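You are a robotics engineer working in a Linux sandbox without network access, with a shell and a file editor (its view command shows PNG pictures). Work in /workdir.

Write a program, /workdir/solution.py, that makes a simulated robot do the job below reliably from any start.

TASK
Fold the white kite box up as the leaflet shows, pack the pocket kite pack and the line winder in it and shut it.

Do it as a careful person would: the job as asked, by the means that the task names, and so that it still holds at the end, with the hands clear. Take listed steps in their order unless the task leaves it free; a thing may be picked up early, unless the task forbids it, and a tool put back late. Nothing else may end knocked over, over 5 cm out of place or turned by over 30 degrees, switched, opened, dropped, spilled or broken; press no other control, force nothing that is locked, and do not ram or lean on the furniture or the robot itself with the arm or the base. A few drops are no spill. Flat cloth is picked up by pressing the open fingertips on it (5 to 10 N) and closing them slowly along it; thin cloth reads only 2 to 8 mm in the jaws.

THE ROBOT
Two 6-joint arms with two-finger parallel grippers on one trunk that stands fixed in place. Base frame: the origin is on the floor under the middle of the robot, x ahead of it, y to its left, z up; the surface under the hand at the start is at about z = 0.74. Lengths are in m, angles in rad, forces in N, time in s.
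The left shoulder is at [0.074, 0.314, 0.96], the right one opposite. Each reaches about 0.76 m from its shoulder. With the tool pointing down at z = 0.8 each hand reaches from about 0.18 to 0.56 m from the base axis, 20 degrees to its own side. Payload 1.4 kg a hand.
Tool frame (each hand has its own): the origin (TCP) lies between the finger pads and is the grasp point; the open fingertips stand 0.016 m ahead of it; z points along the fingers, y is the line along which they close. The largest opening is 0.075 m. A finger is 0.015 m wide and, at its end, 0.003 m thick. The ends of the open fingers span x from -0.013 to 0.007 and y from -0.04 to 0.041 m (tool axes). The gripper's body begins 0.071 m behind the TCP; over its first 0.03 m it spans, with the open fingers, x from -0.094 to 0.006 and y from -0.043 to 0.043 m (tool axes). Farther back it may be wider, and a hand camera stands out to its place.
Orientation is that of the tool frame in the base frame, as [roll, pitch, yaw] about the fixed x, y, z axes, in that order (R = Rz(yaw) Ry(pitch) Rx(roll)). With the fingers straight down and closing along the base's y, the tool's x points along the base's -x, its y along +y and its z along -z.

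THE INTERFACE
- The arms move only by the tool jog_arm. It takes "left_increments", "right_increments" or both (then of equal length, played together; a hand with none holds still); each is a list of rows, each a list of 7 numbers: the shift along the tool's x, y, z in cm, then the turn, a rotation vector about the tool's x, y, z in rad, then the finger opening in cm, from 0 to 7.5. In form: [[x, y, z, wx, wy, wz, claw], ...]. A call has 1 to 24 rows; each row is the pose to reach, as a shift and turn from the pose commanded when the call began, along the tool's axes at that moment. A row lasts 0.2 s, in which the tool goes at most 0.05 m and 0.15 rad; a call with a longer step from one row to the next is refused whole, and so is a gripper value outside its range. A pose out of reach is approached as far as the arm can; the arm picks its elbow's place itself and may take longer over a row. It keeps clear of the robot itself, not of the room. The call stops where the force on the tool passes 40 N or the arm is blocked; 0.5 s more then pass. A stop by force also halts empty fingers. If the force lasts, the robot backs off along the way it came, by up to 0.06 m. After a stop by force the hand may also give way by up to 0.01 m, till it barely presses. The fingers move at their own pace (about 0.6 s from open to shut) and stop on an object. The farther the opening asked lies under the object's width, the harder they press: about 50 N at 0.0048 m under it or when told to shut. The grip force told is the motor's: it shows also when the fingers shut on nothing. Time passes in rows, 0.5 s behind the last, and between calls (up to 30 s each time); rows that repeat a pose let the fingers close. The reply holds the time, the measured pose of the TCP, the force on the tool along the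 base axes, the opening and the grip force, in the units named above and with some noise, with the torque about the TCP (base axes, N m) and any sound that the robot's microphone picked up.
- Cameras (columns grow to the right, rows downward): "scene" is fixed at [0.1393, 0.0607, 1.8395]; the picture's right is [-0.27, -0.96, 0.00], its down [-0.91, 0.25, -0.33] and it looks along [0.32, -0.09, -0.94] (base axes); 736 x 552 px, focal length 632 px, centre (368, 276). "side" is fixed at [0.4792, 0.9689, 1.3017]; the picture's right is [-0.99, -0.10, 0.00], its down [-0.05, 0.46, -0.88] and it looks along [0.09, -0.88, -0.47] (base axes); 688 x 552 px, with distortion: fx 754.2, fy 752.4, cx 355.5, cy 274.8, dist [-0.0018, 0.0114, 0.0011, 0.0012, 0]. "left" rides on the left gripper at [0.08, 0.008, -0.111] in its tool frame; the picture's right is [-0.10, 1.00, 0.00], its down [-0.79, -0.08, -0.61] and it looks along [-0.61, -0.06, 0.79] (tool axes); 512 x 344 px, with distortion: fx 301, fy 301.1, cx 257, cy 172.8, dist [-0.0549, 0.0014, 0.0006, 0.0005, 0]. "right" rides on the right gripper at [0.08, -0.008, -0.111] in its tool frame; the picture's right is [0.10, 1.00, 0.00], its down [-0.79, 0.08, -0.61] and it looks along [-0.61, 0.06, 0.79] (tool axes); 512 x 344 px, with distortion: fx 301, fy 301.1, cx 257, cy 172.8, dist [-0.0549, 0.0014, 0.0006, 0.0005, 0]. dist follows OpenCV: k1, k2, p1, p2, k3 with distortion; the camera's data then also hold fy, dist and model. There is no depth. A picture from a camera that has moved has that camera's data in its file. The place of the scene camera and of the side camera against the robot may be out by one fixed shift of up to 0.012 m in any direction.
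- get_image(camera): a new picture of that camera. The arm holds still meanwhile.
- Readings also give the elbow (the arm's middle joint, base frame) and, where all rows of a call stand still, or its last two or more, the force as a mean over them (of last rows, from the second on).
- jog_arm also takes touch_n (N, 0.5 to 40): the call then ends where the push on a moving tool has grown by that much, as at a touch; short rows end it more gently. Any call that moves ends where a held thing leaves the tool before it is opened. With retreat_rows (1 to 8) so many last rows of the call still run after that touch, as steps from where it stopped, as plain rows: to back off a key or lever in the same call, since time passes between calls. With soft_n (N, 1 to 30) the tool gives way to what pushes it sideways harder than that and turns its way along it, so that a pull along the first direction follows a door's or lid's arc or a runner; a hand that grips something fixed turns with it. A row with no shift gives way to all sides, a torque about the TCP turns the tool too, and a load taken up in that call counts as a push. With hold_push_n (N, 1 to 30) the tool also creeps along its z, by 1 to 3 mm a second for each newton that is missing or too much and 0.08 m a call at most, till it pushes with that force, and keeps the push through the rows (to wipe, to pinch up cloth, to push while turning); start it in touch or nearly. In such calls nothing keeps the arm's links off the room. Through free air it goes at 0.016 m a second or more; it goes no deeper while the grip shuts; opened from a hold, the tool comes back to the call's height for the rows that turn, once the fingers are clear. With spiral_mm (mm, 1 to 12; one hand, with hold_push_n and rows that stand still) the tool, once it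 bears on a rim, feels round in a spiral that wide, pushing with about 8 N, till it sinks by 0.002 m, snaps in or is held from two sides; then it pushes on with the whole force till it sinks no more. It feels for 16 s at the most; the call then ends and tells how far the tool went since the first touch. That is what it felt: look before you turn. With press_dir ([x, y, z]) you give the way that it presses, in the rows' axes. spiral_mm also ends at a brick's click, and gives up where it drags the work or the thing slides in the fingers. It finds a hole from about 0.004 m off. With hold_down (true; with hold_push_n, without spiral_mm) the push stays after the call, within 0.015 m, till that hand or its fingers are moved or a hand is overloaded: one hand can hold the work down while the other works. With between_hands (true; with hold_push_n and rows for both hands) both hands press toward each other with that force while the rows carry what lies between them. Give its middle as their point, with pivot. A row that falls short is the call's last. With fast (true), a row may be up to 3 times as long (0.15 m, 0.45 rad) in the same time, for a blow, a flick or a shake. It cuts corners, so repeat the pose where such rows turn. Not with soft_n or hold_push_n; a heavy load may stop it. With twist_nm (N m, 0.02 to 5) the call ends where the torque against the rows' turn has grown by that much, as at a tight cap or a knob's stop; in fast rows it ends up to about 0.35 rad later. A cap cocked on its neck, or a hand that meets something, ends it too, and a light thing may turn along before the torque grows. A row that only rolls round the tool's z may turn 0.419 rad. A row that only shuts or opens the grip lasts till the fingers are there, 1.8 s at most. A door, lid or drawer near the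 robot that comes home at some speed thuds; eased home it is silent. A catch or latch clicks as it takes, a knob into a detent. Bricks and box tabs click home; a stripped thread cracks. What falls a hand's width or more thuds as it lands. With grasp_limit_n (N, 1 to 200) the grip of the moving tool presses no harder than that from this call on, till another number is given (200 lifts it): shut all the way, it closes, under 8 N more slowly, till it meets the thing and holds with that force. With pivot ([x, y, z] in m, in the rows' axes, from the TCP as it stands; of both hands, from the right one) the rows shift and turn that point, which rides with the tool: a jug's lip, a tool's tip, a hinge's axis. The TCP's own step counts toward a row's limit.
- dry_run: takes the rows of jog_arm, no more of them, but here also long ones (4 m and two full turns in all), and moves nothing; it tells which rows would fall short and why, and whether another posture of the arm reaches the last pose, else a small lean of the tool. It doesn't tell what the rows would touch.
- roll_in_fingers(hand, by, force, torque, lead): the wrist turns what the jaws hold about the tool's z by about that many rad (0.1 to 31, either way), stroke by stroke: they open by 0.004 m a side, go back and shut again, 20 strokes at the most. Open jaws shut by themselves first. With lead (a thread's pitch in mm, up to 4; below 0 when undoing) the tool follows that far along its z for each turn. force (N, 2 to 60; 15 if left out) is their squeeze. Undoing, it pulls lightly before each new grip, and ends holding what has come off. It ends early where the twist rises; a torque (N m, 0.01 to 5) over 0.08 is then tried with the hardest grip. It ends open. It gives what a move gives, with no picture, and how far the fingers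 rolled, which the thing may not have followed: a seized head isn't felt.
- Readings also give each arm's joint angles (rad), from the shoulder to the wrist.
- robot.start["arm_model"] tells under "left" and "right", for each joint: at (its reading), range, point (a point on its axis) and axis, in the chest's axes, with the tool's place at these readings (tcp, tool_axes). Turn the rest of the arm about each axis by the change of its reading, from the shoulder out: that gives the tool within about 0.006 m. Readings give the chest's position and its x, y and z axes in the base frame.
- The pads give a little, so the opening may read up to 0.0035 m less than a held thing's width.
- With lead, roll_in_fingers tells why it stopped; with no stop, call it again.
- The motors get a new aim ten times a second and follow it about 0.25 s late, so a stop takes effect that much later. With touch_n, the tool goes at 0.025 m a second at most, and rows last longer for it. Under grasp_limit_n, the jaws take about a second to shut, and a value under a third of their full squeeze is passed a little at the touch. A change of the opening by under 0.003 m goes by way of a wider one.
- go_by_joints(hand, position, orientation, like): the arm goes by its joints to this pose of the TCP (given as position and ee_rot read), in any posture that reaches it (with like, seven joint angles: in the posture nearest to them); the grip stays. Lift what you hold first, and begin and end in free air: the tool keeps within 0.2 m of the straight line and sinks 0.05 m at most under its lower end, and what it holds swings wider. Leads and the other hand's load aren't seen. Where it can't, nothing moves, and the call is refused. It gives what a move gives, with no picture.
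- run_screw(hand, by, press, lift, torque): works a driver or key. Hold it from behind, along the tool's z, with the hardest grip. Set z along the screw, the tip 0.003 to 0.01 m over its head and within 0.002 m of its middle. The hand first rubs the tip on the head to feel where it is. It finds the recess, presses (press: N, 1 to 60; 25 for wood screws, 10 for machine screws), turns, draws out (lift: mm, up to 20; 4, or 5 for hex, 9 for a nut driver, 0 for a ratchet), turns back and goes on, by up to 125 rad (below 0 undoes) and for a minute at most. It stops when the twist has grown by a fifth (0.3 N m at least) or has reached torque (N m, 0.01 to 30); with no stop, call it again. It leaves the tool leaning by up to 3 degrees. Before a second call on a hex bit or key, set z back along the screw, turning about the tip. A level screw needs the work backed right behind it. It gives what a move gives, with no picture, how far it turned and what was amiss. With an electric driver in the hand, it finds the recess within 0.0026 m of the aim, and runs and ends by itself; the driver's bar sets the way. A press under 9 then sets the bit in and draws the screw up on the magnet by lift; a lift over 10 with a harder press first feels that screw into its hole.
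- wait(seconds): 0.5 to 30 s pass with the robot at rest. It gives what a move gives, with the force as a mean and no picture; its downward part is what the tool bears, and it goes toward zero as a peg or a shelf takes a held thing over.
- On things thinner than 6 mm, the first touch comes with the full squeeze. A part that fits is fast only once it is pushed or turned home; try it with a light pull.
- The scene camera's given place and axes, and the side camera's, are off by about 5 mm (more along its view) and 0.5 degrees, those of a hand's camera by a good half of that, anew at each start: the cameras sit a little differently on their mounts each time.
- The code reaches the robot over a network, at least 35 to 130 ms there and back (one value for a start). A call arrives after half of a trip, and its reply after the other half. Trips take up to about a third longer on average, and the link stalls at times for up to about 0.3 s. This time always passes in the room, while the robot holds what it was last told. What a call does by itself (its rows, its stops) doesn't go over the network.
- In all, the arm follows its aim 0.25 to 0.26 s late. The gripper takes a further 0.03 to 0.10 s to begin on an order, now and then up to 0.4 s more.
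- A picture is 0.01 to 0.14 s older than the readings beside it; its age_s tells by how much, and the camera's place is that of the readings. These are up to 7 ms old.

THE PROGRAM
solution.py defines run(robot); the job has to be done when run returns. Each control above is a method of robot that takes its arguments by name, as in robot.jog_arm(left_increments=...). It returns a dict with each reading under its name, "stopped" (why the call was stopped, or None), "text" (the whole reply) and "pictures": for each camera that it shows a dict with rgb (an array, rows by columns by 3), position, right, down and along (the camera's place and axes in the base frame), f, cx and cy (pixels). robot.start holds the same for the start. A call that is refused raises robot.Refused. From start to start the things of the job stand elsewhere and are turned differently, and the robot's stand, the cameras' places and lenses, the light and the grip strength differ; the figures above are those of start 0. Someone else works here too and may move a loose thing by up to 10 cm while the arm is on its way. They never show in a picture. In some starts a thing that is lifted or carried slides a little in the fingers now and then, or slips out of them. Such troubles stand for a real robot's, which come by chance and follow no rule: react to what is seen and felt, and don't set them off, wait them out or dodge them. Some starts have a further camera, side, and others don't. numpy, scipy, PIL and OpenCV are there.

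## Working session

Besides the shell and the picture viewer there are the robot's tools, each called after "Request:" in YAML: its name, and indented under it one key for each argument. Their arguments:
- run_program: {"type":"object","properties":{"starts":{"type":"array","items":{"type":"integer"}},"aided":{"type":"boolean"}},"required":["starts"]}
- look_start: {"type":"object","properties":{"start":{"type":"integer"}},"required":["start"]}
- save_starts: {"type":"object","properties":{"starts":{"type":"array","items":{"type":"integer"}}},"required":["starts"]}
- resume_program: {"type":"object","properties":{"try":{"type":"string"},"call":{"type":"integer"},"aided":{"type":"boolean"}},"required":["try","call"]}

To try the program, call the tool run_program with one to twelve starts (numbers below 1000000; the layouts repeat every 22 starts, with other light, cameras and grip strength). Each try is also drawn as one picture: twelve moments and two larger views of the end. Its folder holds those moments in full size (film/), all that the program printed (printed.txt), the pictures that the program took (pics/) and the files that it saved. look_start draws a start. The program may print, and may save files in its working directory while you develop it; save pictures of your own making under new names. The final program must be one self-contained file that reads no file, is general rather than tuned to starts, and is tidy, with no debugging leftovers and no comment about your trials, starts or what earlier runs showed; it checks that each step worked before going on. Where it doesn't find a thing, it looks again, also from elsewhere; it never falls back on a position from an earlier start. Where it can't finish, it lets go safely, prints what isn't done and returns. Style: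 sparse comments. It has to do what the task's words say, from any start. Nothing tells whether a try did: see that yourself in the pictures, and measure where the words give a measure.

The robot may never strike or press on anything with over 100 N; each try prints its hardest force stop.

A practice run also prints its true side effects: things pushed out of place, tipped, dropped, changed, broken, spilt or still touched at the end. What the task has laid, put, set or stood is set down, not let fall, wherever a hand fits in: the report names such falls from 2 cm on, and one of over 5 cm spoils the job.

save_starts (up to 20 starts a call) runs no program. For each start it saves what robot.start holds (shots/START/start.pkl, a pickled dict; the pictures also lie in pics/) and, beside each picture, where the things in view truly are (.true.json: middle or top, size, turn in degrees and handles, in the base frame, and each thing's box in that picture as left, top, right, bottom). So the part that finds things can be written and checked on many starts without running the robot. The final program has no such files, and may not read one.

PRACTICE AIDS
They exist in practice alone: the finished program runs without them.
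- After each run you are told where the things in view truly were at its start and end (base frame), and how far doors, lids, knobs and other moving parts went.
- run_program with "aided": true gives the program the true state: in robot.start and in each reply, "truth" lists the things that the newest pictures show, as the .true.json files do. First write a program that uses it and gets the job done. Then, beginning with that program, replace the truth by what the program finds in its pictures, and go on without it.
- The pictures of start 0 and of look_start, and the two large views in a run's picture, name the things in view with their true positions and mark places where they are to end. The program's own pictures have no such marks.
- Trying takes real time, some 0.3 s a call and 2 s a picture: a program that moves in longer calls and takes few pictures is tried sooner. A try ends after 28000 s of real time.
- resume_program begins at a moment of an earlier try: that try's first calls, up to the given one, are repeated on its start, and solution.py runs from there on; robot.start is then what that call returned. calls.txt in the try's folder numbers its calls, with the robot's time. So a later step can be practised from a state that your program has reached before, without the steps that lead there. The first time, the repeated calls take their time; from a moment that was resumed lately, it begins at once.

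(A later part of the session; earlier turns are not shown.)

```bash
cd /workdir && ls dev && wc -l dev/*.py && cat dev/e1.py
```

```text
a_geo.py
b_model.py
c_fit.py
d_robot.py
dry.py
e1.py
e_room.py
h_fold.py
i_pack.py
lib0.py
log.sh
mk.sh
mosaic.py
sheet.py
t_cal.py
t_cal2.py
t_cal3.py
t_lib.py
t_scan.py
t_stiff.py
x_dev.py
  170 dev/a_geo.py
  109 dev/b_model.py
   25 dev/c_fit.py
  167 dev/d_robot.py
   26 dev/dry.py
   11 dev/e1.py
  142 dev/e_room.py
  287 dev/h_fold.py
  106 dev/i_pack.py
   61 dev/lib0.py
   40 dev/mosaic.py
   22 dev/sheet.py
   48 dev/t_cal.py
   41 dev/t_cal2.py
   18 dev/t_cal3.py
   25 dev/t_lib.py
   27 dev/t_scan.py
   28 dev/t_stiff.py
   76 dev/x_dev.py
 1429 total
ERECT={'front':86,'back':88,**{(k,s):90 for k in ('front ear','back ear','outer','top','inner') for s in (1,-1)}}
def items(job):
    print({n:(apply(inverse(job.box.T),T[:3,3]).round().tolist(),round(wrap(heading(T[:3,0])-heading(job.box.T[:3,0])))) for n,T in job.things.items()})
def run(robot):
    job,L,R=setup(robot,Packer,at=383,angles=ERECT)
    if not job.things: job.things={PACK:pose(turn(EZ,-140),(482,465,749)),WINDER:pose(turn(EZ,104),(506,-227,748))}
    job.take(L,PACK); print(L.width); job.put(L,PACK,28,16); job.park(L); job.things.pop(PACK,0); truth(job); items(job)
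    job.take(R,WINDER); print(R.width); job.put(R,WINDER,-24,-6); job.park(R); job.things.pop(WINDER,0); truth(job); items(job)
    job.things={}
    job.hold_lid(L); job.fold_tuck(R); job.probe('tuck'); job.box.angles.setdefault('tuck',75); job.fold_wing(R); job.probe('wing'); job.let_go(L,35,95); truth(job,('scene','side'))
    job.hold_tuck(R); job.fold_wing(L); job.let_go(R,30); job.park(); job.probe('flaps')
```

```bash
cd /workdir && cat dev/a_geo.py dev/b_model.py
```

```text
import re
from itertools import product

import cv2
import numpy as np
from scipy.spatial.transform import Rotation

# Lengths are in mm. Box frame: u along the box, v toward the lid, z up from the table.
HANDS = ("left", "right")
SIDE = {"left": 1, "right": -1}
EX, EY, EZ = np.eye(3)


def vec(*a):
    return np.array(a, float)


def unit(v):
    v = np.asarray(v, float)
    return v / np.linalg.norm(v)


def wrap(a):
    return (a + 180.0) % 360.0 - 180.0


def sind(a):
    return np.sin(np.radians(a))


def cosd(a):
    return np.cos(np.radians(a))


def heading(v):
    return np.degrees(np.arctan2(v[1], v[0]))


def rotvec(v):
    return cv2.Rodrigues(np.asarray(v, float))[0]


def turn(axis, degrees):
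    return rotvec(np.asarray(axis, float) * np.radians(degrees))


def log_rot(R):
    return Rotation.from_matrix(R).as_rotvec()


def pose(R=None, p=(0, 0, 0)):
    T = np.eye(4)
    if R is not None:
        T[:3, :3] = R
    T[:3, 3] = p
    return T


def inverse(T):
    return pose(T[:3, :3].T, -T[:3, :3].T @ T[:3, 3])


def apply(T, points):
    return np.asarray(points, float) @ T[:3, :3].T + T[:3, 3]


def about(point, axis, degrees):
    R = turn(axis, degrees)
    return pose(R, point - R @ point)


def blend(A, B, s):
    R = A[:3, :3] @ rotvec(s * log_rot(A[:3, :3].T @ B[:3, :3]))
    return pose(R, A[:3, 3] + s * (B[:3, 3] - A[:3, 3]))


def frame(z, x):
    z = unit(z)
    x = np.asarray(x, float)
    x = unit(x - z * (x @ z))
    return np.column_stack([x, np.cross(z, x), z])


class Kinematics:
    """Forward and inverse kinematics of one arm, from robot.start["arm_model"]."""
    JOINTS = [0, 1, 3, 4, 5, 6]

    def __init__(self, start, hand):
        model = start["arm_model"][hand]
        chest = 1000 * np.array(start["chest position"])
        self.side = SIDE[hand]
        self.range = np.array(model["range"])[self.JOINTS]
        self.points, self.axes = [], []
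        T = np.eye(4)
        for j in self.JOINTS:
            point, axis = 1000 * np.array(model["point"][j]) + chest, unit(model["axis"][j])
            self.points.append(apply(T, point))
            self.axes.append(np.round(T[:3, :3] @ axis))
            T = T @ about(point, axis, -np.degrees(model["at"][j]))
        home = T @ pose(np.array(model["tool_axes"]).T, 1000 * np.array(model["tcp"]) + chest)
        self.home = pose(np.round(home[:3, :3]), home[:3, 3])
        self.wrist = vec(self.points[5][0], self.points[4][1], self.points[4][2])
        self.wrist_in_tool = apply(inverse(self.home), self.wrist)

    def links(self, q):
        T, out = np.eye(4), []
        for point, axis, angle in zip(self.points, self.axes, q):
            T = T @ about(point, axis, np.degrees(angle))
            out.append(T)
        return out

    def tool(self, q):
        return self.links(q)[-1] @ self.home

    def solve(self, T):
        """Joint angles of the elbow-up posture and their least distance to a limit (rad)."""
        base, shoulder, elbow, pitch = self.points[:4]
        w = apply(T, self.wrist_in_tool) - vec(base[0], base[1], shoulder[2])
        yaw = np.arctan2(w[1], w[0])
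        R = rotvec(-yaw * EZ) @ T[:3, :3]
        q5 = np.arccos(np.clip(-self.side * R[1, 2], -1, 1))
        slope = np.arctan2(R[0, 2], R[2, 2]) % (2 * np.pi)
        rest = (rotvec(slope * EY) @ rotvec(q5 * self.axes[4])).T @ R @ self.home[:3, :3].T
        q6 = np.arctan2(rest[0, 2], rest[0, 0])
        upper, fore, last = elbow - shoulder, pitch - elbow, self.wrist[2] - pitch[2]
        r = np.hypot(w[0], w[1]) - (shoulder[0] - base[0]) - last * np.sin(slope)
        h = w[2] - last * np.cos(slope)
        a, b = upper[2], np.hypot(fore[0], fore[2])
        c = (r * r + h * h - a * a - b * b) / (2 * a * b)
        bend = np.arccos(np.clip(c, -1, 1))
        q2 = np.arctan2(r, h) - np.arctan2(b * np.sin(bend), a + b * np.cos(bend))
        q3 = bend - np.arctan2(fore[0], fore[2])
        q = vec(yaw * self.axes[0][2], q2, q3, slope - q2 - q3, q5, q6)
        stretch = bend - 0.25 if c < 1 else -0.25 - (c - 1)
        return q, min(np.min(q - self.range[:, 0]), np.min(self.range[:, 1] - q), stretch)


class Picture:
    def __init__(self, data):
        self.rgb = np.asarray(data["rgb"], np.uint8)
        R = frame(data["along"], data["right"])
        self.T = pose(R, 1000 * np.array(data["position"]))
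        self.f = vec(data["f"], data.get("fy", data["f"]))
        self.centre = vec(data["cx"], data["cy"]) - 0.5
        self.dist = np.array(data.get("dist", np.zeros(5)), float)
        self.size = self.rgb.shape[1::-1]

    def pixels(self, local):
        """Pixels of points given in the camera's own frame."""
        xy = local[..., :2] / np.maximum(local[..., 2:], 1.0)
        k1, k2, p1, p2, k3 = self.dist
        x, y = xy[..., 0], xy[..., 1]
        r2 = np.minimum(x * x + y * y, 2.0)
        gain = 1 + r2 * (k1 + r2 * (k2 + r2 * k3))
        out = np.stack([x * gain + 2 * p1 * x * y + p2 * (r2 + 2 * x * x),
                        y * gain + p1 * (r2 + 2 * y * y) + 2 * p2 * x * y], -1)
        return out * self.f + self.centre

    def project(self, points, T=None):
        return self.pixels(apply(inverse(self.T if T is None else T), points))

    def rays(self, pixels):
        K = np.array([[self.f[0], 0, self.centre[0]], [0, self.f[1], self.centre[1]], [0, 0, 1]])
        xy = cv2.undistortPoints(np.asarray(pixels, float).reshape(-1, 1, 2), K, self.dist)[:, 0]
        return np.column_stack([xy, np.ones(len(xy))])

    def on_plane(self, pixels, z, T=None):
        T = self.T if T is None else T
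        d = self.rays(pixels) @ T[:3, :3].T
        return T[:3, 3] + d * ((z - T[2, 3]) / d[:, 2:])


HALF = 1.5
TABLE = 740.0


def mirrored(half):
    return half + [(-u, v) for u, v in reversed(half)]


def make_panels():
    """name: (parent, point on the crease, crease axis, outline in the flat blank)."""
    notch = [(7.8, -107.5), (11, -115.3)]
    corner = [(76, 225), (76, 254), (74, 263), (69, 271), (62, 275.3), (55, 276.5)]
    panels = {
        "base": (None, None, None, mirrored([(93.3, -56.5), (93.3, 56.5)])),
        "front": ("base", (0, -56.5), -EX, mirrored([(2, -104.4)] + notch + [(90, -115.3), (90, -56.5)])),
        "back": ("base", (0, 56.5), EX, mirrored([(90, 56.5), (90, 115.4)])),
        "lid": ("back", (0, 115.4), EX, mirrored([(82, 115.4), (82, 225)])),
        "tuck": ("lid", (0, 225), EX, mirrored(corner)),
    }
    ear = [(90, 59.5), (138, 59.5), (141.7, 63), (141.7, 97), (116.5, 111), (90, 113.6)]
    wing = [(82, 117.2), (90, 119), (103, 127.5), (115, 141), (131.3, 165), (131.3, 200), (82, 217)]
    for s in (1, -1):
        for name, parent, u, outline in (
                ("front ear", "front", 90, [(u, -v) for u, v in ear]),
                ("back ear", "back", 90, ear),
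                ("wing", "lid", 82, wing),
                ("outer", "base", 93.3, [(93.3, -57.7), (152.3, -57.7), (152.3, 57.7), (93.3, 57.7)]),
                ("top", ("outer", s), 152.3, [(152.3, -54.3), (159.1, -54.3), (159.1, 54.3), (152.3, 54.3)]),
                ("inner", ("top", s), 159.1, [(159.1, -54), (215.5, -50.5), (215.5, 50.5), (159.1, 54)])):
            panels[name, s] = (parent, (s * u, 0), -s * EY, [(s * a, b) for a, b in outline])
    return panels


PANELS = make_panels()
NAMES = list(PANELS)
OUTLINES = [np.array(PANELS[n][3], float) for n in NAMES]
SLOTS = [np.array([(s * u, t * v) for u, v in ((84, 18), (88.3, 18), (88.3, 41), (84, 41))])
         for s in (1, -1) for t in (1, -1)]


def panel_poses(angles):
    """Pose of each panel's mid-plane in the box frame; points keep their flat (u, v, 0)."""
    out = {"base": pose(None, (0, 0, HALF))}
    for name in NAMES[1:]:
        parent, point, axis, _ = PANELS[name]
        angle = angles.get(name, 0.0)
        out[name] = out[parent] @ about(vec(*point, 0), axis, angle) if angle else out[parent]
    return out


def inside(outline, points):
    a, b = outline, np.roll(outline, -1, 0)
    x, y = points[:, :1], points[:, 1:2]
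    dy = np.where(a[:, 1] == b[:, 1], 1e-9, b[:, 1] - a[:, 1])
    cross = ((a[:, 1] > y) != (b[:, 1] > y)) & (x < a[:, 0] + (y - a[:, 1]) * (b[:, 0] - a[:, 0]) / dy)
    return cross.sum(1) % 2 == 1


def make_rim(spacing=3.5):
    """Points along every panel's border: panel, place, outward normal, panel across a crease."""
    rows = []
    for i, outline in list(enumerate(OUTLINES)) + [(0, slot) for slot in SLOTS]:
        hole = outline is not OUTLINES[i]
        for a, b in zip(outline, np.roll(outline, -1, 0)):
            count = int(np.linalg.norm(b - a) / spacing)
            normal = unit([b[1] - a[1], a[0] - b[0]])
            if inside(outline, np.array([(a + b) / 2 + 0.2 * normal]))[0] != hole:
                normal = -normal
            for k in range(count):
                p = a + (b - a) * (k + 0.5) / count
                across = [j for j, o in enumerate(OUTLINES) if j != i and inside(o, np.array([p + 0.3 * normal]))[0]]
                rows.append((i, *p, *normal, across[0] if across else -1, hole))
    rows = np.array(rows)
    flat = np.zeros((len(rows), 1))
    return (rows[:, 0].astype(int), np.hstack([rows[:, 1:3], flat]), np.hstack([rows[:, 3:5], flat]),
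            rows[:, 5].astype(int), rows[:, 6] > 0)


RIM_PANEL, RIM_POINT, RIM_NORMAL, RIM_ACROSS, RIM_SLOT = make_rim()


def first_hit(poses, origin, points):
    """Panel that each ray from origin through points meets first, and where (1 = at the point)."""
    reach, which = np.full(len(points), np.inf), np.full(len(points), -1)
    for i, T in enumerate(poses):
        back = inverse(T)
        o = apply(back, origin)
        d = apply(back, points) - o
        t = (np.sign(o[2]) * HALF - o[2]) / np.where(np.abs(d[:, 2]) < 1e-6, 1e-6, d[:, 2])
        hit = (t > 0) & (t < reach) & inside(OUTLINES[i], o[:2] + t[:, None] * d[:, :2])
        reach[hit], which[hit] = t[hit], i
    return which, reach


def cuboid(xs, ys, zs):
    return np.array([(x, y, z) for x in xs for y in ys for z in zs], float)


def gripper_hulls(width):
    """Convex parts of the gripper in the tool frame."""
    tip, knee = cuboid((-7, 8), (0, 3), (15,)), cuboid((-30, 9), (0, 7.5), (-20,))
    bulge, root = cuboid((-58, 9), (0, 24), (-57,)), cuboid((-94, 9), (0, 24), (-76,))
    hulls = [cuboid((-94, 7), (-45, 45), (-70, -100))]
    for s in (1, -1):
        for part in ((tip, knee), (knee, bulge), (bulge, root)):
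            hulls.append((np.vstack(part) + vec(0, width / 2, 0)) * vec(1, s, 1))
    return hulls
```

```bash
cd /workdir && cat dev/d_robot.py dev/e_room.py
```

```text
STIFFNESS = vec(78, 78, 78, 12, 11, 11)
DEADBAND = np.radians([0.24, 0.7, 0.42, 0.4, 0.42, 0.41])
FLEX = np.radians([0.1, 0.04, 0.22, 0.6, 0.7, 0.7])
TIP = pose(None, (0, 0, 15))


class Trouble(Exception):
    pass


class Step:
    """Pose of the point between the fingertips, opening, and the force that the hand is to exert there."""

    def __init__(self, T, opening=None, force=(0, 0, 0), torque=(0, 0, 0)):
        self.T, self.opening, self.wrench = T, opening, np.r_[force, torque].astype(float)

    def toward(self, other, s):
        wrench = self.wrench + s * (other.wrench - self.wrench)
        return Step(blend(self.T, other.T, s), other.opening, wrench[:3], wrench[3:])


class Arm:
    """One soft arm: turns wanted poses and forces into commands, and readings into true poses."""

    def __init__(self, start, hand):
        self.hand, self.side = hand, SIDE[hand]
        self.kin = Kinematics(start, hand)
        self.offsets, self.lead = np.zeros(6), np.zeros(6)
        self.mount, self.shift = np.eye(4), np.zeros(3)
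        self.read(start)
        self.adopt()

    def read(self, reply):
        R = Rotation.from_euler("xyz", reply[self.hand + "_ee_rot"]).as_matrix()
        self.reading = pose(R, 1000 * np.array(reply[self.hand + "_position"]))
        self.joints = self.kin.solve(self.reading)[0]
        self.width = 1000 * reply[self.hand + "_width"]

    def adopt(self):
        self.command, self.wanted = self.reading, self.joints
        self.aim = Step(self.pose, self.width)

    def jacobian(self, q):
        links = self.kin.links(q)
        tip = (links[-1] @ self.kin.home @ TIP)[:3, 3]
        axes = np.array([T[:3, :3] @ a for T, a in zip(links, self.kin.axes)])
        points = np.array([apply(T, p) for T, p in zip(links, self.kin.points)])
        return np.hstack([np.cross(axes, tip - points) / 1000, axes]).T

    def sag(self, q):
        kin, links = self.kin, self.kin.links(q)
        masses = ((1, 1.47, (kin.points[1] + kin.points[2]) / 2), (2, 0.98, (kin.points[2] + kin.points[3]) / 2),
                  (3, 0.47, kin.wrist - vec(20, 0, 20)), (4, 0.4, kin.wrist), (5, 0.7, apply(kin.home, (-40, 0, -90))))
        torque = np.zeros(6)
        for j in range(1, 5):
            moment = sum(m * (apply(links[i], c) - apply(links[j], kin.points[j])) for i, m, c in masses if i >= j)
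            axis = links[j][:3, :3] @ kin.axes[j]
            torque[j] = 0.00981 * (axis[1] * moment[0] - axis[0] * moment[1])
        return FLEX * torque

    @property
    def load(self):
        """Joint torques beyond friction."""
        lag = self.kin.solve(self.command)[0] - self.joints
        return STIFFNESS * (lag - np.clip(lag, -DEADBAND, DEADBAND))

    @property
    def force(self):
        return np.linalg.lstsq(self.jacobian(self.joints)[:3].T, self.load, rcond=None)[0]

    @property
    def pose(self):
        q = self.joints + self.offsets + self.sag(self.joints) - FLEX * self.load
        return pose(None, self.shift) @ self.kin.tool(q) @ TIP

    def joints_for(self, T):
        q = self.kin.solve(pose(None, -self.shift) @ T @ inverse(TIP))[0]
        return q - self.offsets - self.sag(q)

    def margin(self, T):
        true = self.kin.solve(T @ inverse(TIP))[1]
        return true if true < -0.05 else self.kin.solve(self.kin.tool(self.joints_for(T)))[1]

    def command_for(self, step):
        """Call in the order of the path: the command leads each joint by its friction."""
        q = self.joints_for(step.T)
        self.lead = np.clip(self.lead + 3 * (q - self.wanted), -DEADBAND, DEADBAND)
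        self.wanted = q
        return self.kin.tool(q + self.lead + (self.jacobian(q).T @ step.wrench) * (1 / STIFFNESS + FLEX))


class Rig:
    """Moves the hands along true poses."""

    def __init__(self, robot):
        self.robot = robot
        self.arms = {hand: Arm(robot.start, hand) for hand in HANDS}
        self.clicks = 0

    def note(self, reply):
        for arm in self.arms.values():
            arm.read(reply)
        self.reply = reply
        self.clicks += reply["text"].count("click")
        return reply

    def swing(self, arm, T):
        step = Step(T, arm.aim.opening)
        command = arm.command_for(step)
        angles = Rotation.from_matrix(command[:3, :3]).as_euler("xyz")
        self.note(self.robot.go_by_joints(hand=arm.hand, position=(command[:3, 3] / 1000).tolist(),
                                          orientation=angles.tolist()))
        arm.command, arm.aim = command, step

    def move(self, paths, speed=100.0, rest=0, **options):
        """paths: {arm: [Step, ...]}, played together. speed is in mm/s."""
        rows = {arm: [] for arm in paths}
        now = {arm: arm.aim for arm in paths}
        for i in range(max(len(path) for path in paths.values())):
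            goal, count = {}, 1
            for arm, path in paths.items():
                a, b = now[arm], path[min(i, len(path) - 1)]
                goal[arm] = b = Step(b.T, a.opening if b.opening is None else b.opening, b.wrench[:3], b.wrench[3:])
                D = inverse(a.T) @ b.T
                travel = np.linalg.norm(D[:3, 3]) + 2 * np.linalg.norm((b.wrench - a.wrench)[:3])
                count = max(count, travel / (0.2 * speed),
                            np.linalg.norm(log_rot(D[:3, :3])) / min(0.12, 0.04 + speed / 1000))
            count = int(np.ceil(count - 1e-3))
            for arm in paths:
                rows[arm] += [now[arm].toward(goal[arm], k / count) for k in range(1, count + 1)]
            now = goal
        for arm in paths:
            rows[arm] += rows[arm][-1:] * rest
            worst = min(arm.margin(step.T) for step in rows[arm])
            if worst < 0:
                print("out of reach", arm.hand, round(worst, 2))
        return self.play(rows, **options)

    def play(self, rows, **options):
        first, total = 0, len(next(iter(rows.values())))
        while first < total:
            call, ends = dict(options), {}
            for arm, path in rows.items():
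                back, call[arm.hand + "_increments"], last = inverse(arm.command), [], np.eye(4)
                for step in path[first:first + 24]:
                    ends[arm] = (arm.command_for(step), step)
                    D = back @ ends[arm][0]
                    jump = inverse(last) @ D
                    share = min(1, 48 / (np.linalg.norm(jump[:3, 3]) + 1e-6), 0.145 / (np.linalg.norm(log_rot(jump[:3, :3])) + 1e-6))
                    last = blend(last, D, share)
                    row = [*(last[:3, 3] / 10), *log_rot(last[:3, :3]), np.clip(step.opening, 0, 75) / 10]
                    call[arm.hand + "_increments"].append([float(x) for x in row])
                ends[arm] = (arm.command @ last, step)
            reply = self.note(self.robot.jog_arm(**call))
            for arm in rows:
                arm.command, arm.aim = ends[arm]
            if reply["stopped"] or "out of reach" in reply["text"]:
                for arm in rows:
                    arm.adopt()
                row = re.search(r"stopped in row (\d+).*left the tool", reply["text"])
                if not row:
                    return False
                first += max(int(row.group(1)) - 1, 1) - 24
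            first += 24
        return True


PLATFORM = vec(160, 945)
BACK_OF_ROOM = 675.0


class Box:
    """Pose of the box and the angles of its creases."""

    def __init__(self, T, angles=None):
        self.T, self.angles = T, dict(angles or {})

    def poses(self, **unused):
        return [self.T @ T for T in panel_poses(self.angles).values()]

    def angle(self, name):
        return self.angles.get(name, 0.0)

    def bent(self, changes):
        return Box(self.T, {**self.angles, **changes})

    def crease(self, name, along=0.0):
        """Frame on a crease: x along it, y outward in the parent's plane, z the parent's inner side."""
        parent, point, axis, _ = PANELS[name]
        return self.T @ panel_poses(self.angles)[parent] @ pose(frame(EZ, axis), vec(*point, 0) + along * np.abs(axis))

    def corners(self):
        return np.vstack([apply(T, np.c_[o, np.zeros(len(o))]) for T, o in zip(self.poses(), OUTLINES)])

    def distance(self, points):
        best = np.full(len(points), np.inf)
        for T, outline in zip(self.poses(), OUTLINES):
            p = apply(inverse(T), points)
            edge = np.roll(outline, -1, 0) - outline
            d = p[:, None, :2] - outline
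            d -= edge * np.clip((d * edge).sum(2) / (edge * edge).sum(1), 0, 1)[..., None]
            aside = np.where(inside(outline, p), 0, (d * d).sum(2).min(1))
            best = np.minimum(best, np.sqrt(aside + p[:, 2] ** 2) - HALF)
        return best


def arm_balls(arm, T, opening):
    """Balls (x, y, z, radius) that cover the hand and the forearm."""
    finger = ((0, 2, -5, 5), (-4, 3, -18, 9), (-9, 4, -34, 13), (-24, 4, -46, 13), (-10, 9, -62, 18), (-38, 9, -68, 18))
    balls = [(x, s * (opening / 2 + y), z, r) for x, y, z, r in finger for s in (1, -1)]
    balls += [(x, y, -105, 23) for x in (-74, -44, -14) for y in (-25, 25)]
    balls += [(-44, 0, -145, 36), (-44, 0, -185, 40), (88, 0, -132, 32), (35, 0, -140, 16)]
    balls = np.array(balls, float)
    balls[:, :3] = apply(T, balls[:, :3])
    links = arm.kin.links(arm.kin.solve(T @ inverse(TIP))[0])
    elbow, pitch = (apply(links[j], arm.kin.points[j]) for j in (2, 3))
    return np.vstack([balls] + [np.r_[pitch + s * (elbow - pitch), 42] for s in np.linspace(0, 1, 5)])


def room_clearance(balls):
    x, z, r = balls[:, 0], balls[:, 2], balls[:, 3]
    platform = np.hypot(np.maximum(x - PLATFORM[0], 0), np.maximum(z - PLATFORM[1], 0))
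    leaflet = np.hypot(np.maximum(BACK_OF_ROOM - x, 0), np.maximum(z - TABLE - 280, 0))
    return (np.minimum(np.minimum(platform + 15, leaflet), z - TABLE) - r).min()


def ball_gap(a, b):
    return (np.linalg.norm(a[:, None, :3] - b[:, :3], axis=2) - a[:, 3:] - b[:, 3]).min()


def raised(T, height):
    return pose(T[:3, :3], T[:3, 3] + height * EZ)


def backed(T, distance):
    return T @ pose(None, (0, 0, -distance))


class Pilot(Rig):
    """Takes a hand through free air, round the box, the things and the other arm."""

    def __init__(self, robot):
        super().__init__(robot)
        self.box = None
        self.things = {}

    def other(self, arm):
        return self.arms["right" if arm.side > 0 else "left"]

    def clearance(self, arm, poses, opening):
        mate = self.other(arm)
        fixed = arm_balls(mate, mate.aim.T, mate.width)
        balls = np.vstack([arm_balls(arm, T, opening) for T in poses])
        gaps = [room_clearance(balls), ball_gap(balls, fixed) - 20]
        if self.box is not None:
            gaps.append((self.box.distance(balls[:, :3]) - balls[:, 3]).min())
        for T in self.things.values():
            gaps.append(ball_gap(balls, np.array([np.r_[apply(T, (x, 0, -8)), 30] for x in (-45, -15, 15, 45)])))
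        return min(gaps)

    def joint_line(self, arm, A, B):
        a, b = (arm.kin.solve(T @ inverse(TIP))[0] for T in (A, B))
        count = int(max(np.abs(b - a).max() / 0.11, np.linalg.norm(B[:3, 3] - A[:3, 3]) / 35)) + 1
        return [arm.kin.tool(a + (b - a) * k / count) @ TIP for k in range(1, count + 1)]

    def rest_pose(self, arm):
        return pose(frame(-EZ, -EX), (330, 340 * arm.side, TABLE + 190))

    def route(self, arm, goal, opening):
        start, best = arm.aim.T, None
        rest = self.rest_pose(arm)
        need = min(18, self.clearance(arm, [start], opening) - 2, self.clearance(arm, [goal], opening) - 2)
        options = [[]] + [[raised(start, a), raised(goal, b)] for a, b in ((40, 40), (90, 0), (0, 90), (90, 90), (150, 150))]
        options += [[backed(start, a), backed(goal, b)] for a, b in ((60, 0), (0, 60), (60, 60))]
        options += [[out, rest, into] for out in (start, raised(start, 70), backed(start, 70))
                    for into in (goal, raised(goal, 70), backed(goal, 70))]
        for vias in options:
            if min([arm.margin(T) for T in vias], default=1) < 0.03:
                continue
            ends = [start] + vias + [goal]
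            path = [T for A, B in zip(ends, ends[1:]) if not np.allclose(A, B) for T in self.joint_line(arm, A, B)]
            gap = self.clearance(arm, path or [goal], opening)
            if gap >= need:
                return path
            if best is None or gap > best[0]:
                best = (gap, path)
        if best[0] < min(need, 0) - 8:
            raise Trouble(f"no free way for the {arm.hand} hand")
        return best[1]

    def travel(self, arm, goal, opening=None, speed=200.0):
        if arm.margin(goal) < 0:
            raise Trouble(f"a pose is out of the {arm.hand} hand's reach")
        grip = {} if opening is None else {"grasp_limit_n": 60}
        for _ in range(3):
            path = self.route(arm, goal, max(opening or 0, arm.width)) or [goal]
            if self.move({arm: [Step(T, opening) for T in path]}, speed, **grip):
                if grip and abs(arm.width - opening) > 3:
                    self.move({arm: [Step(goal, opening)]}, rest=6)
                return
            self.move({arm: [Step(raised(arm.aim.T, 15))]})
        raise Trouble(f"the {arm.hand} hand is held up on its way")

    def park(self, *arms):
        for arm in arms or self.arms.values():
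            if not np.allclose(arm.aim.T, self.rest_pose(arm)):
                self.travel(arm, self.rest_pose(arm))
```

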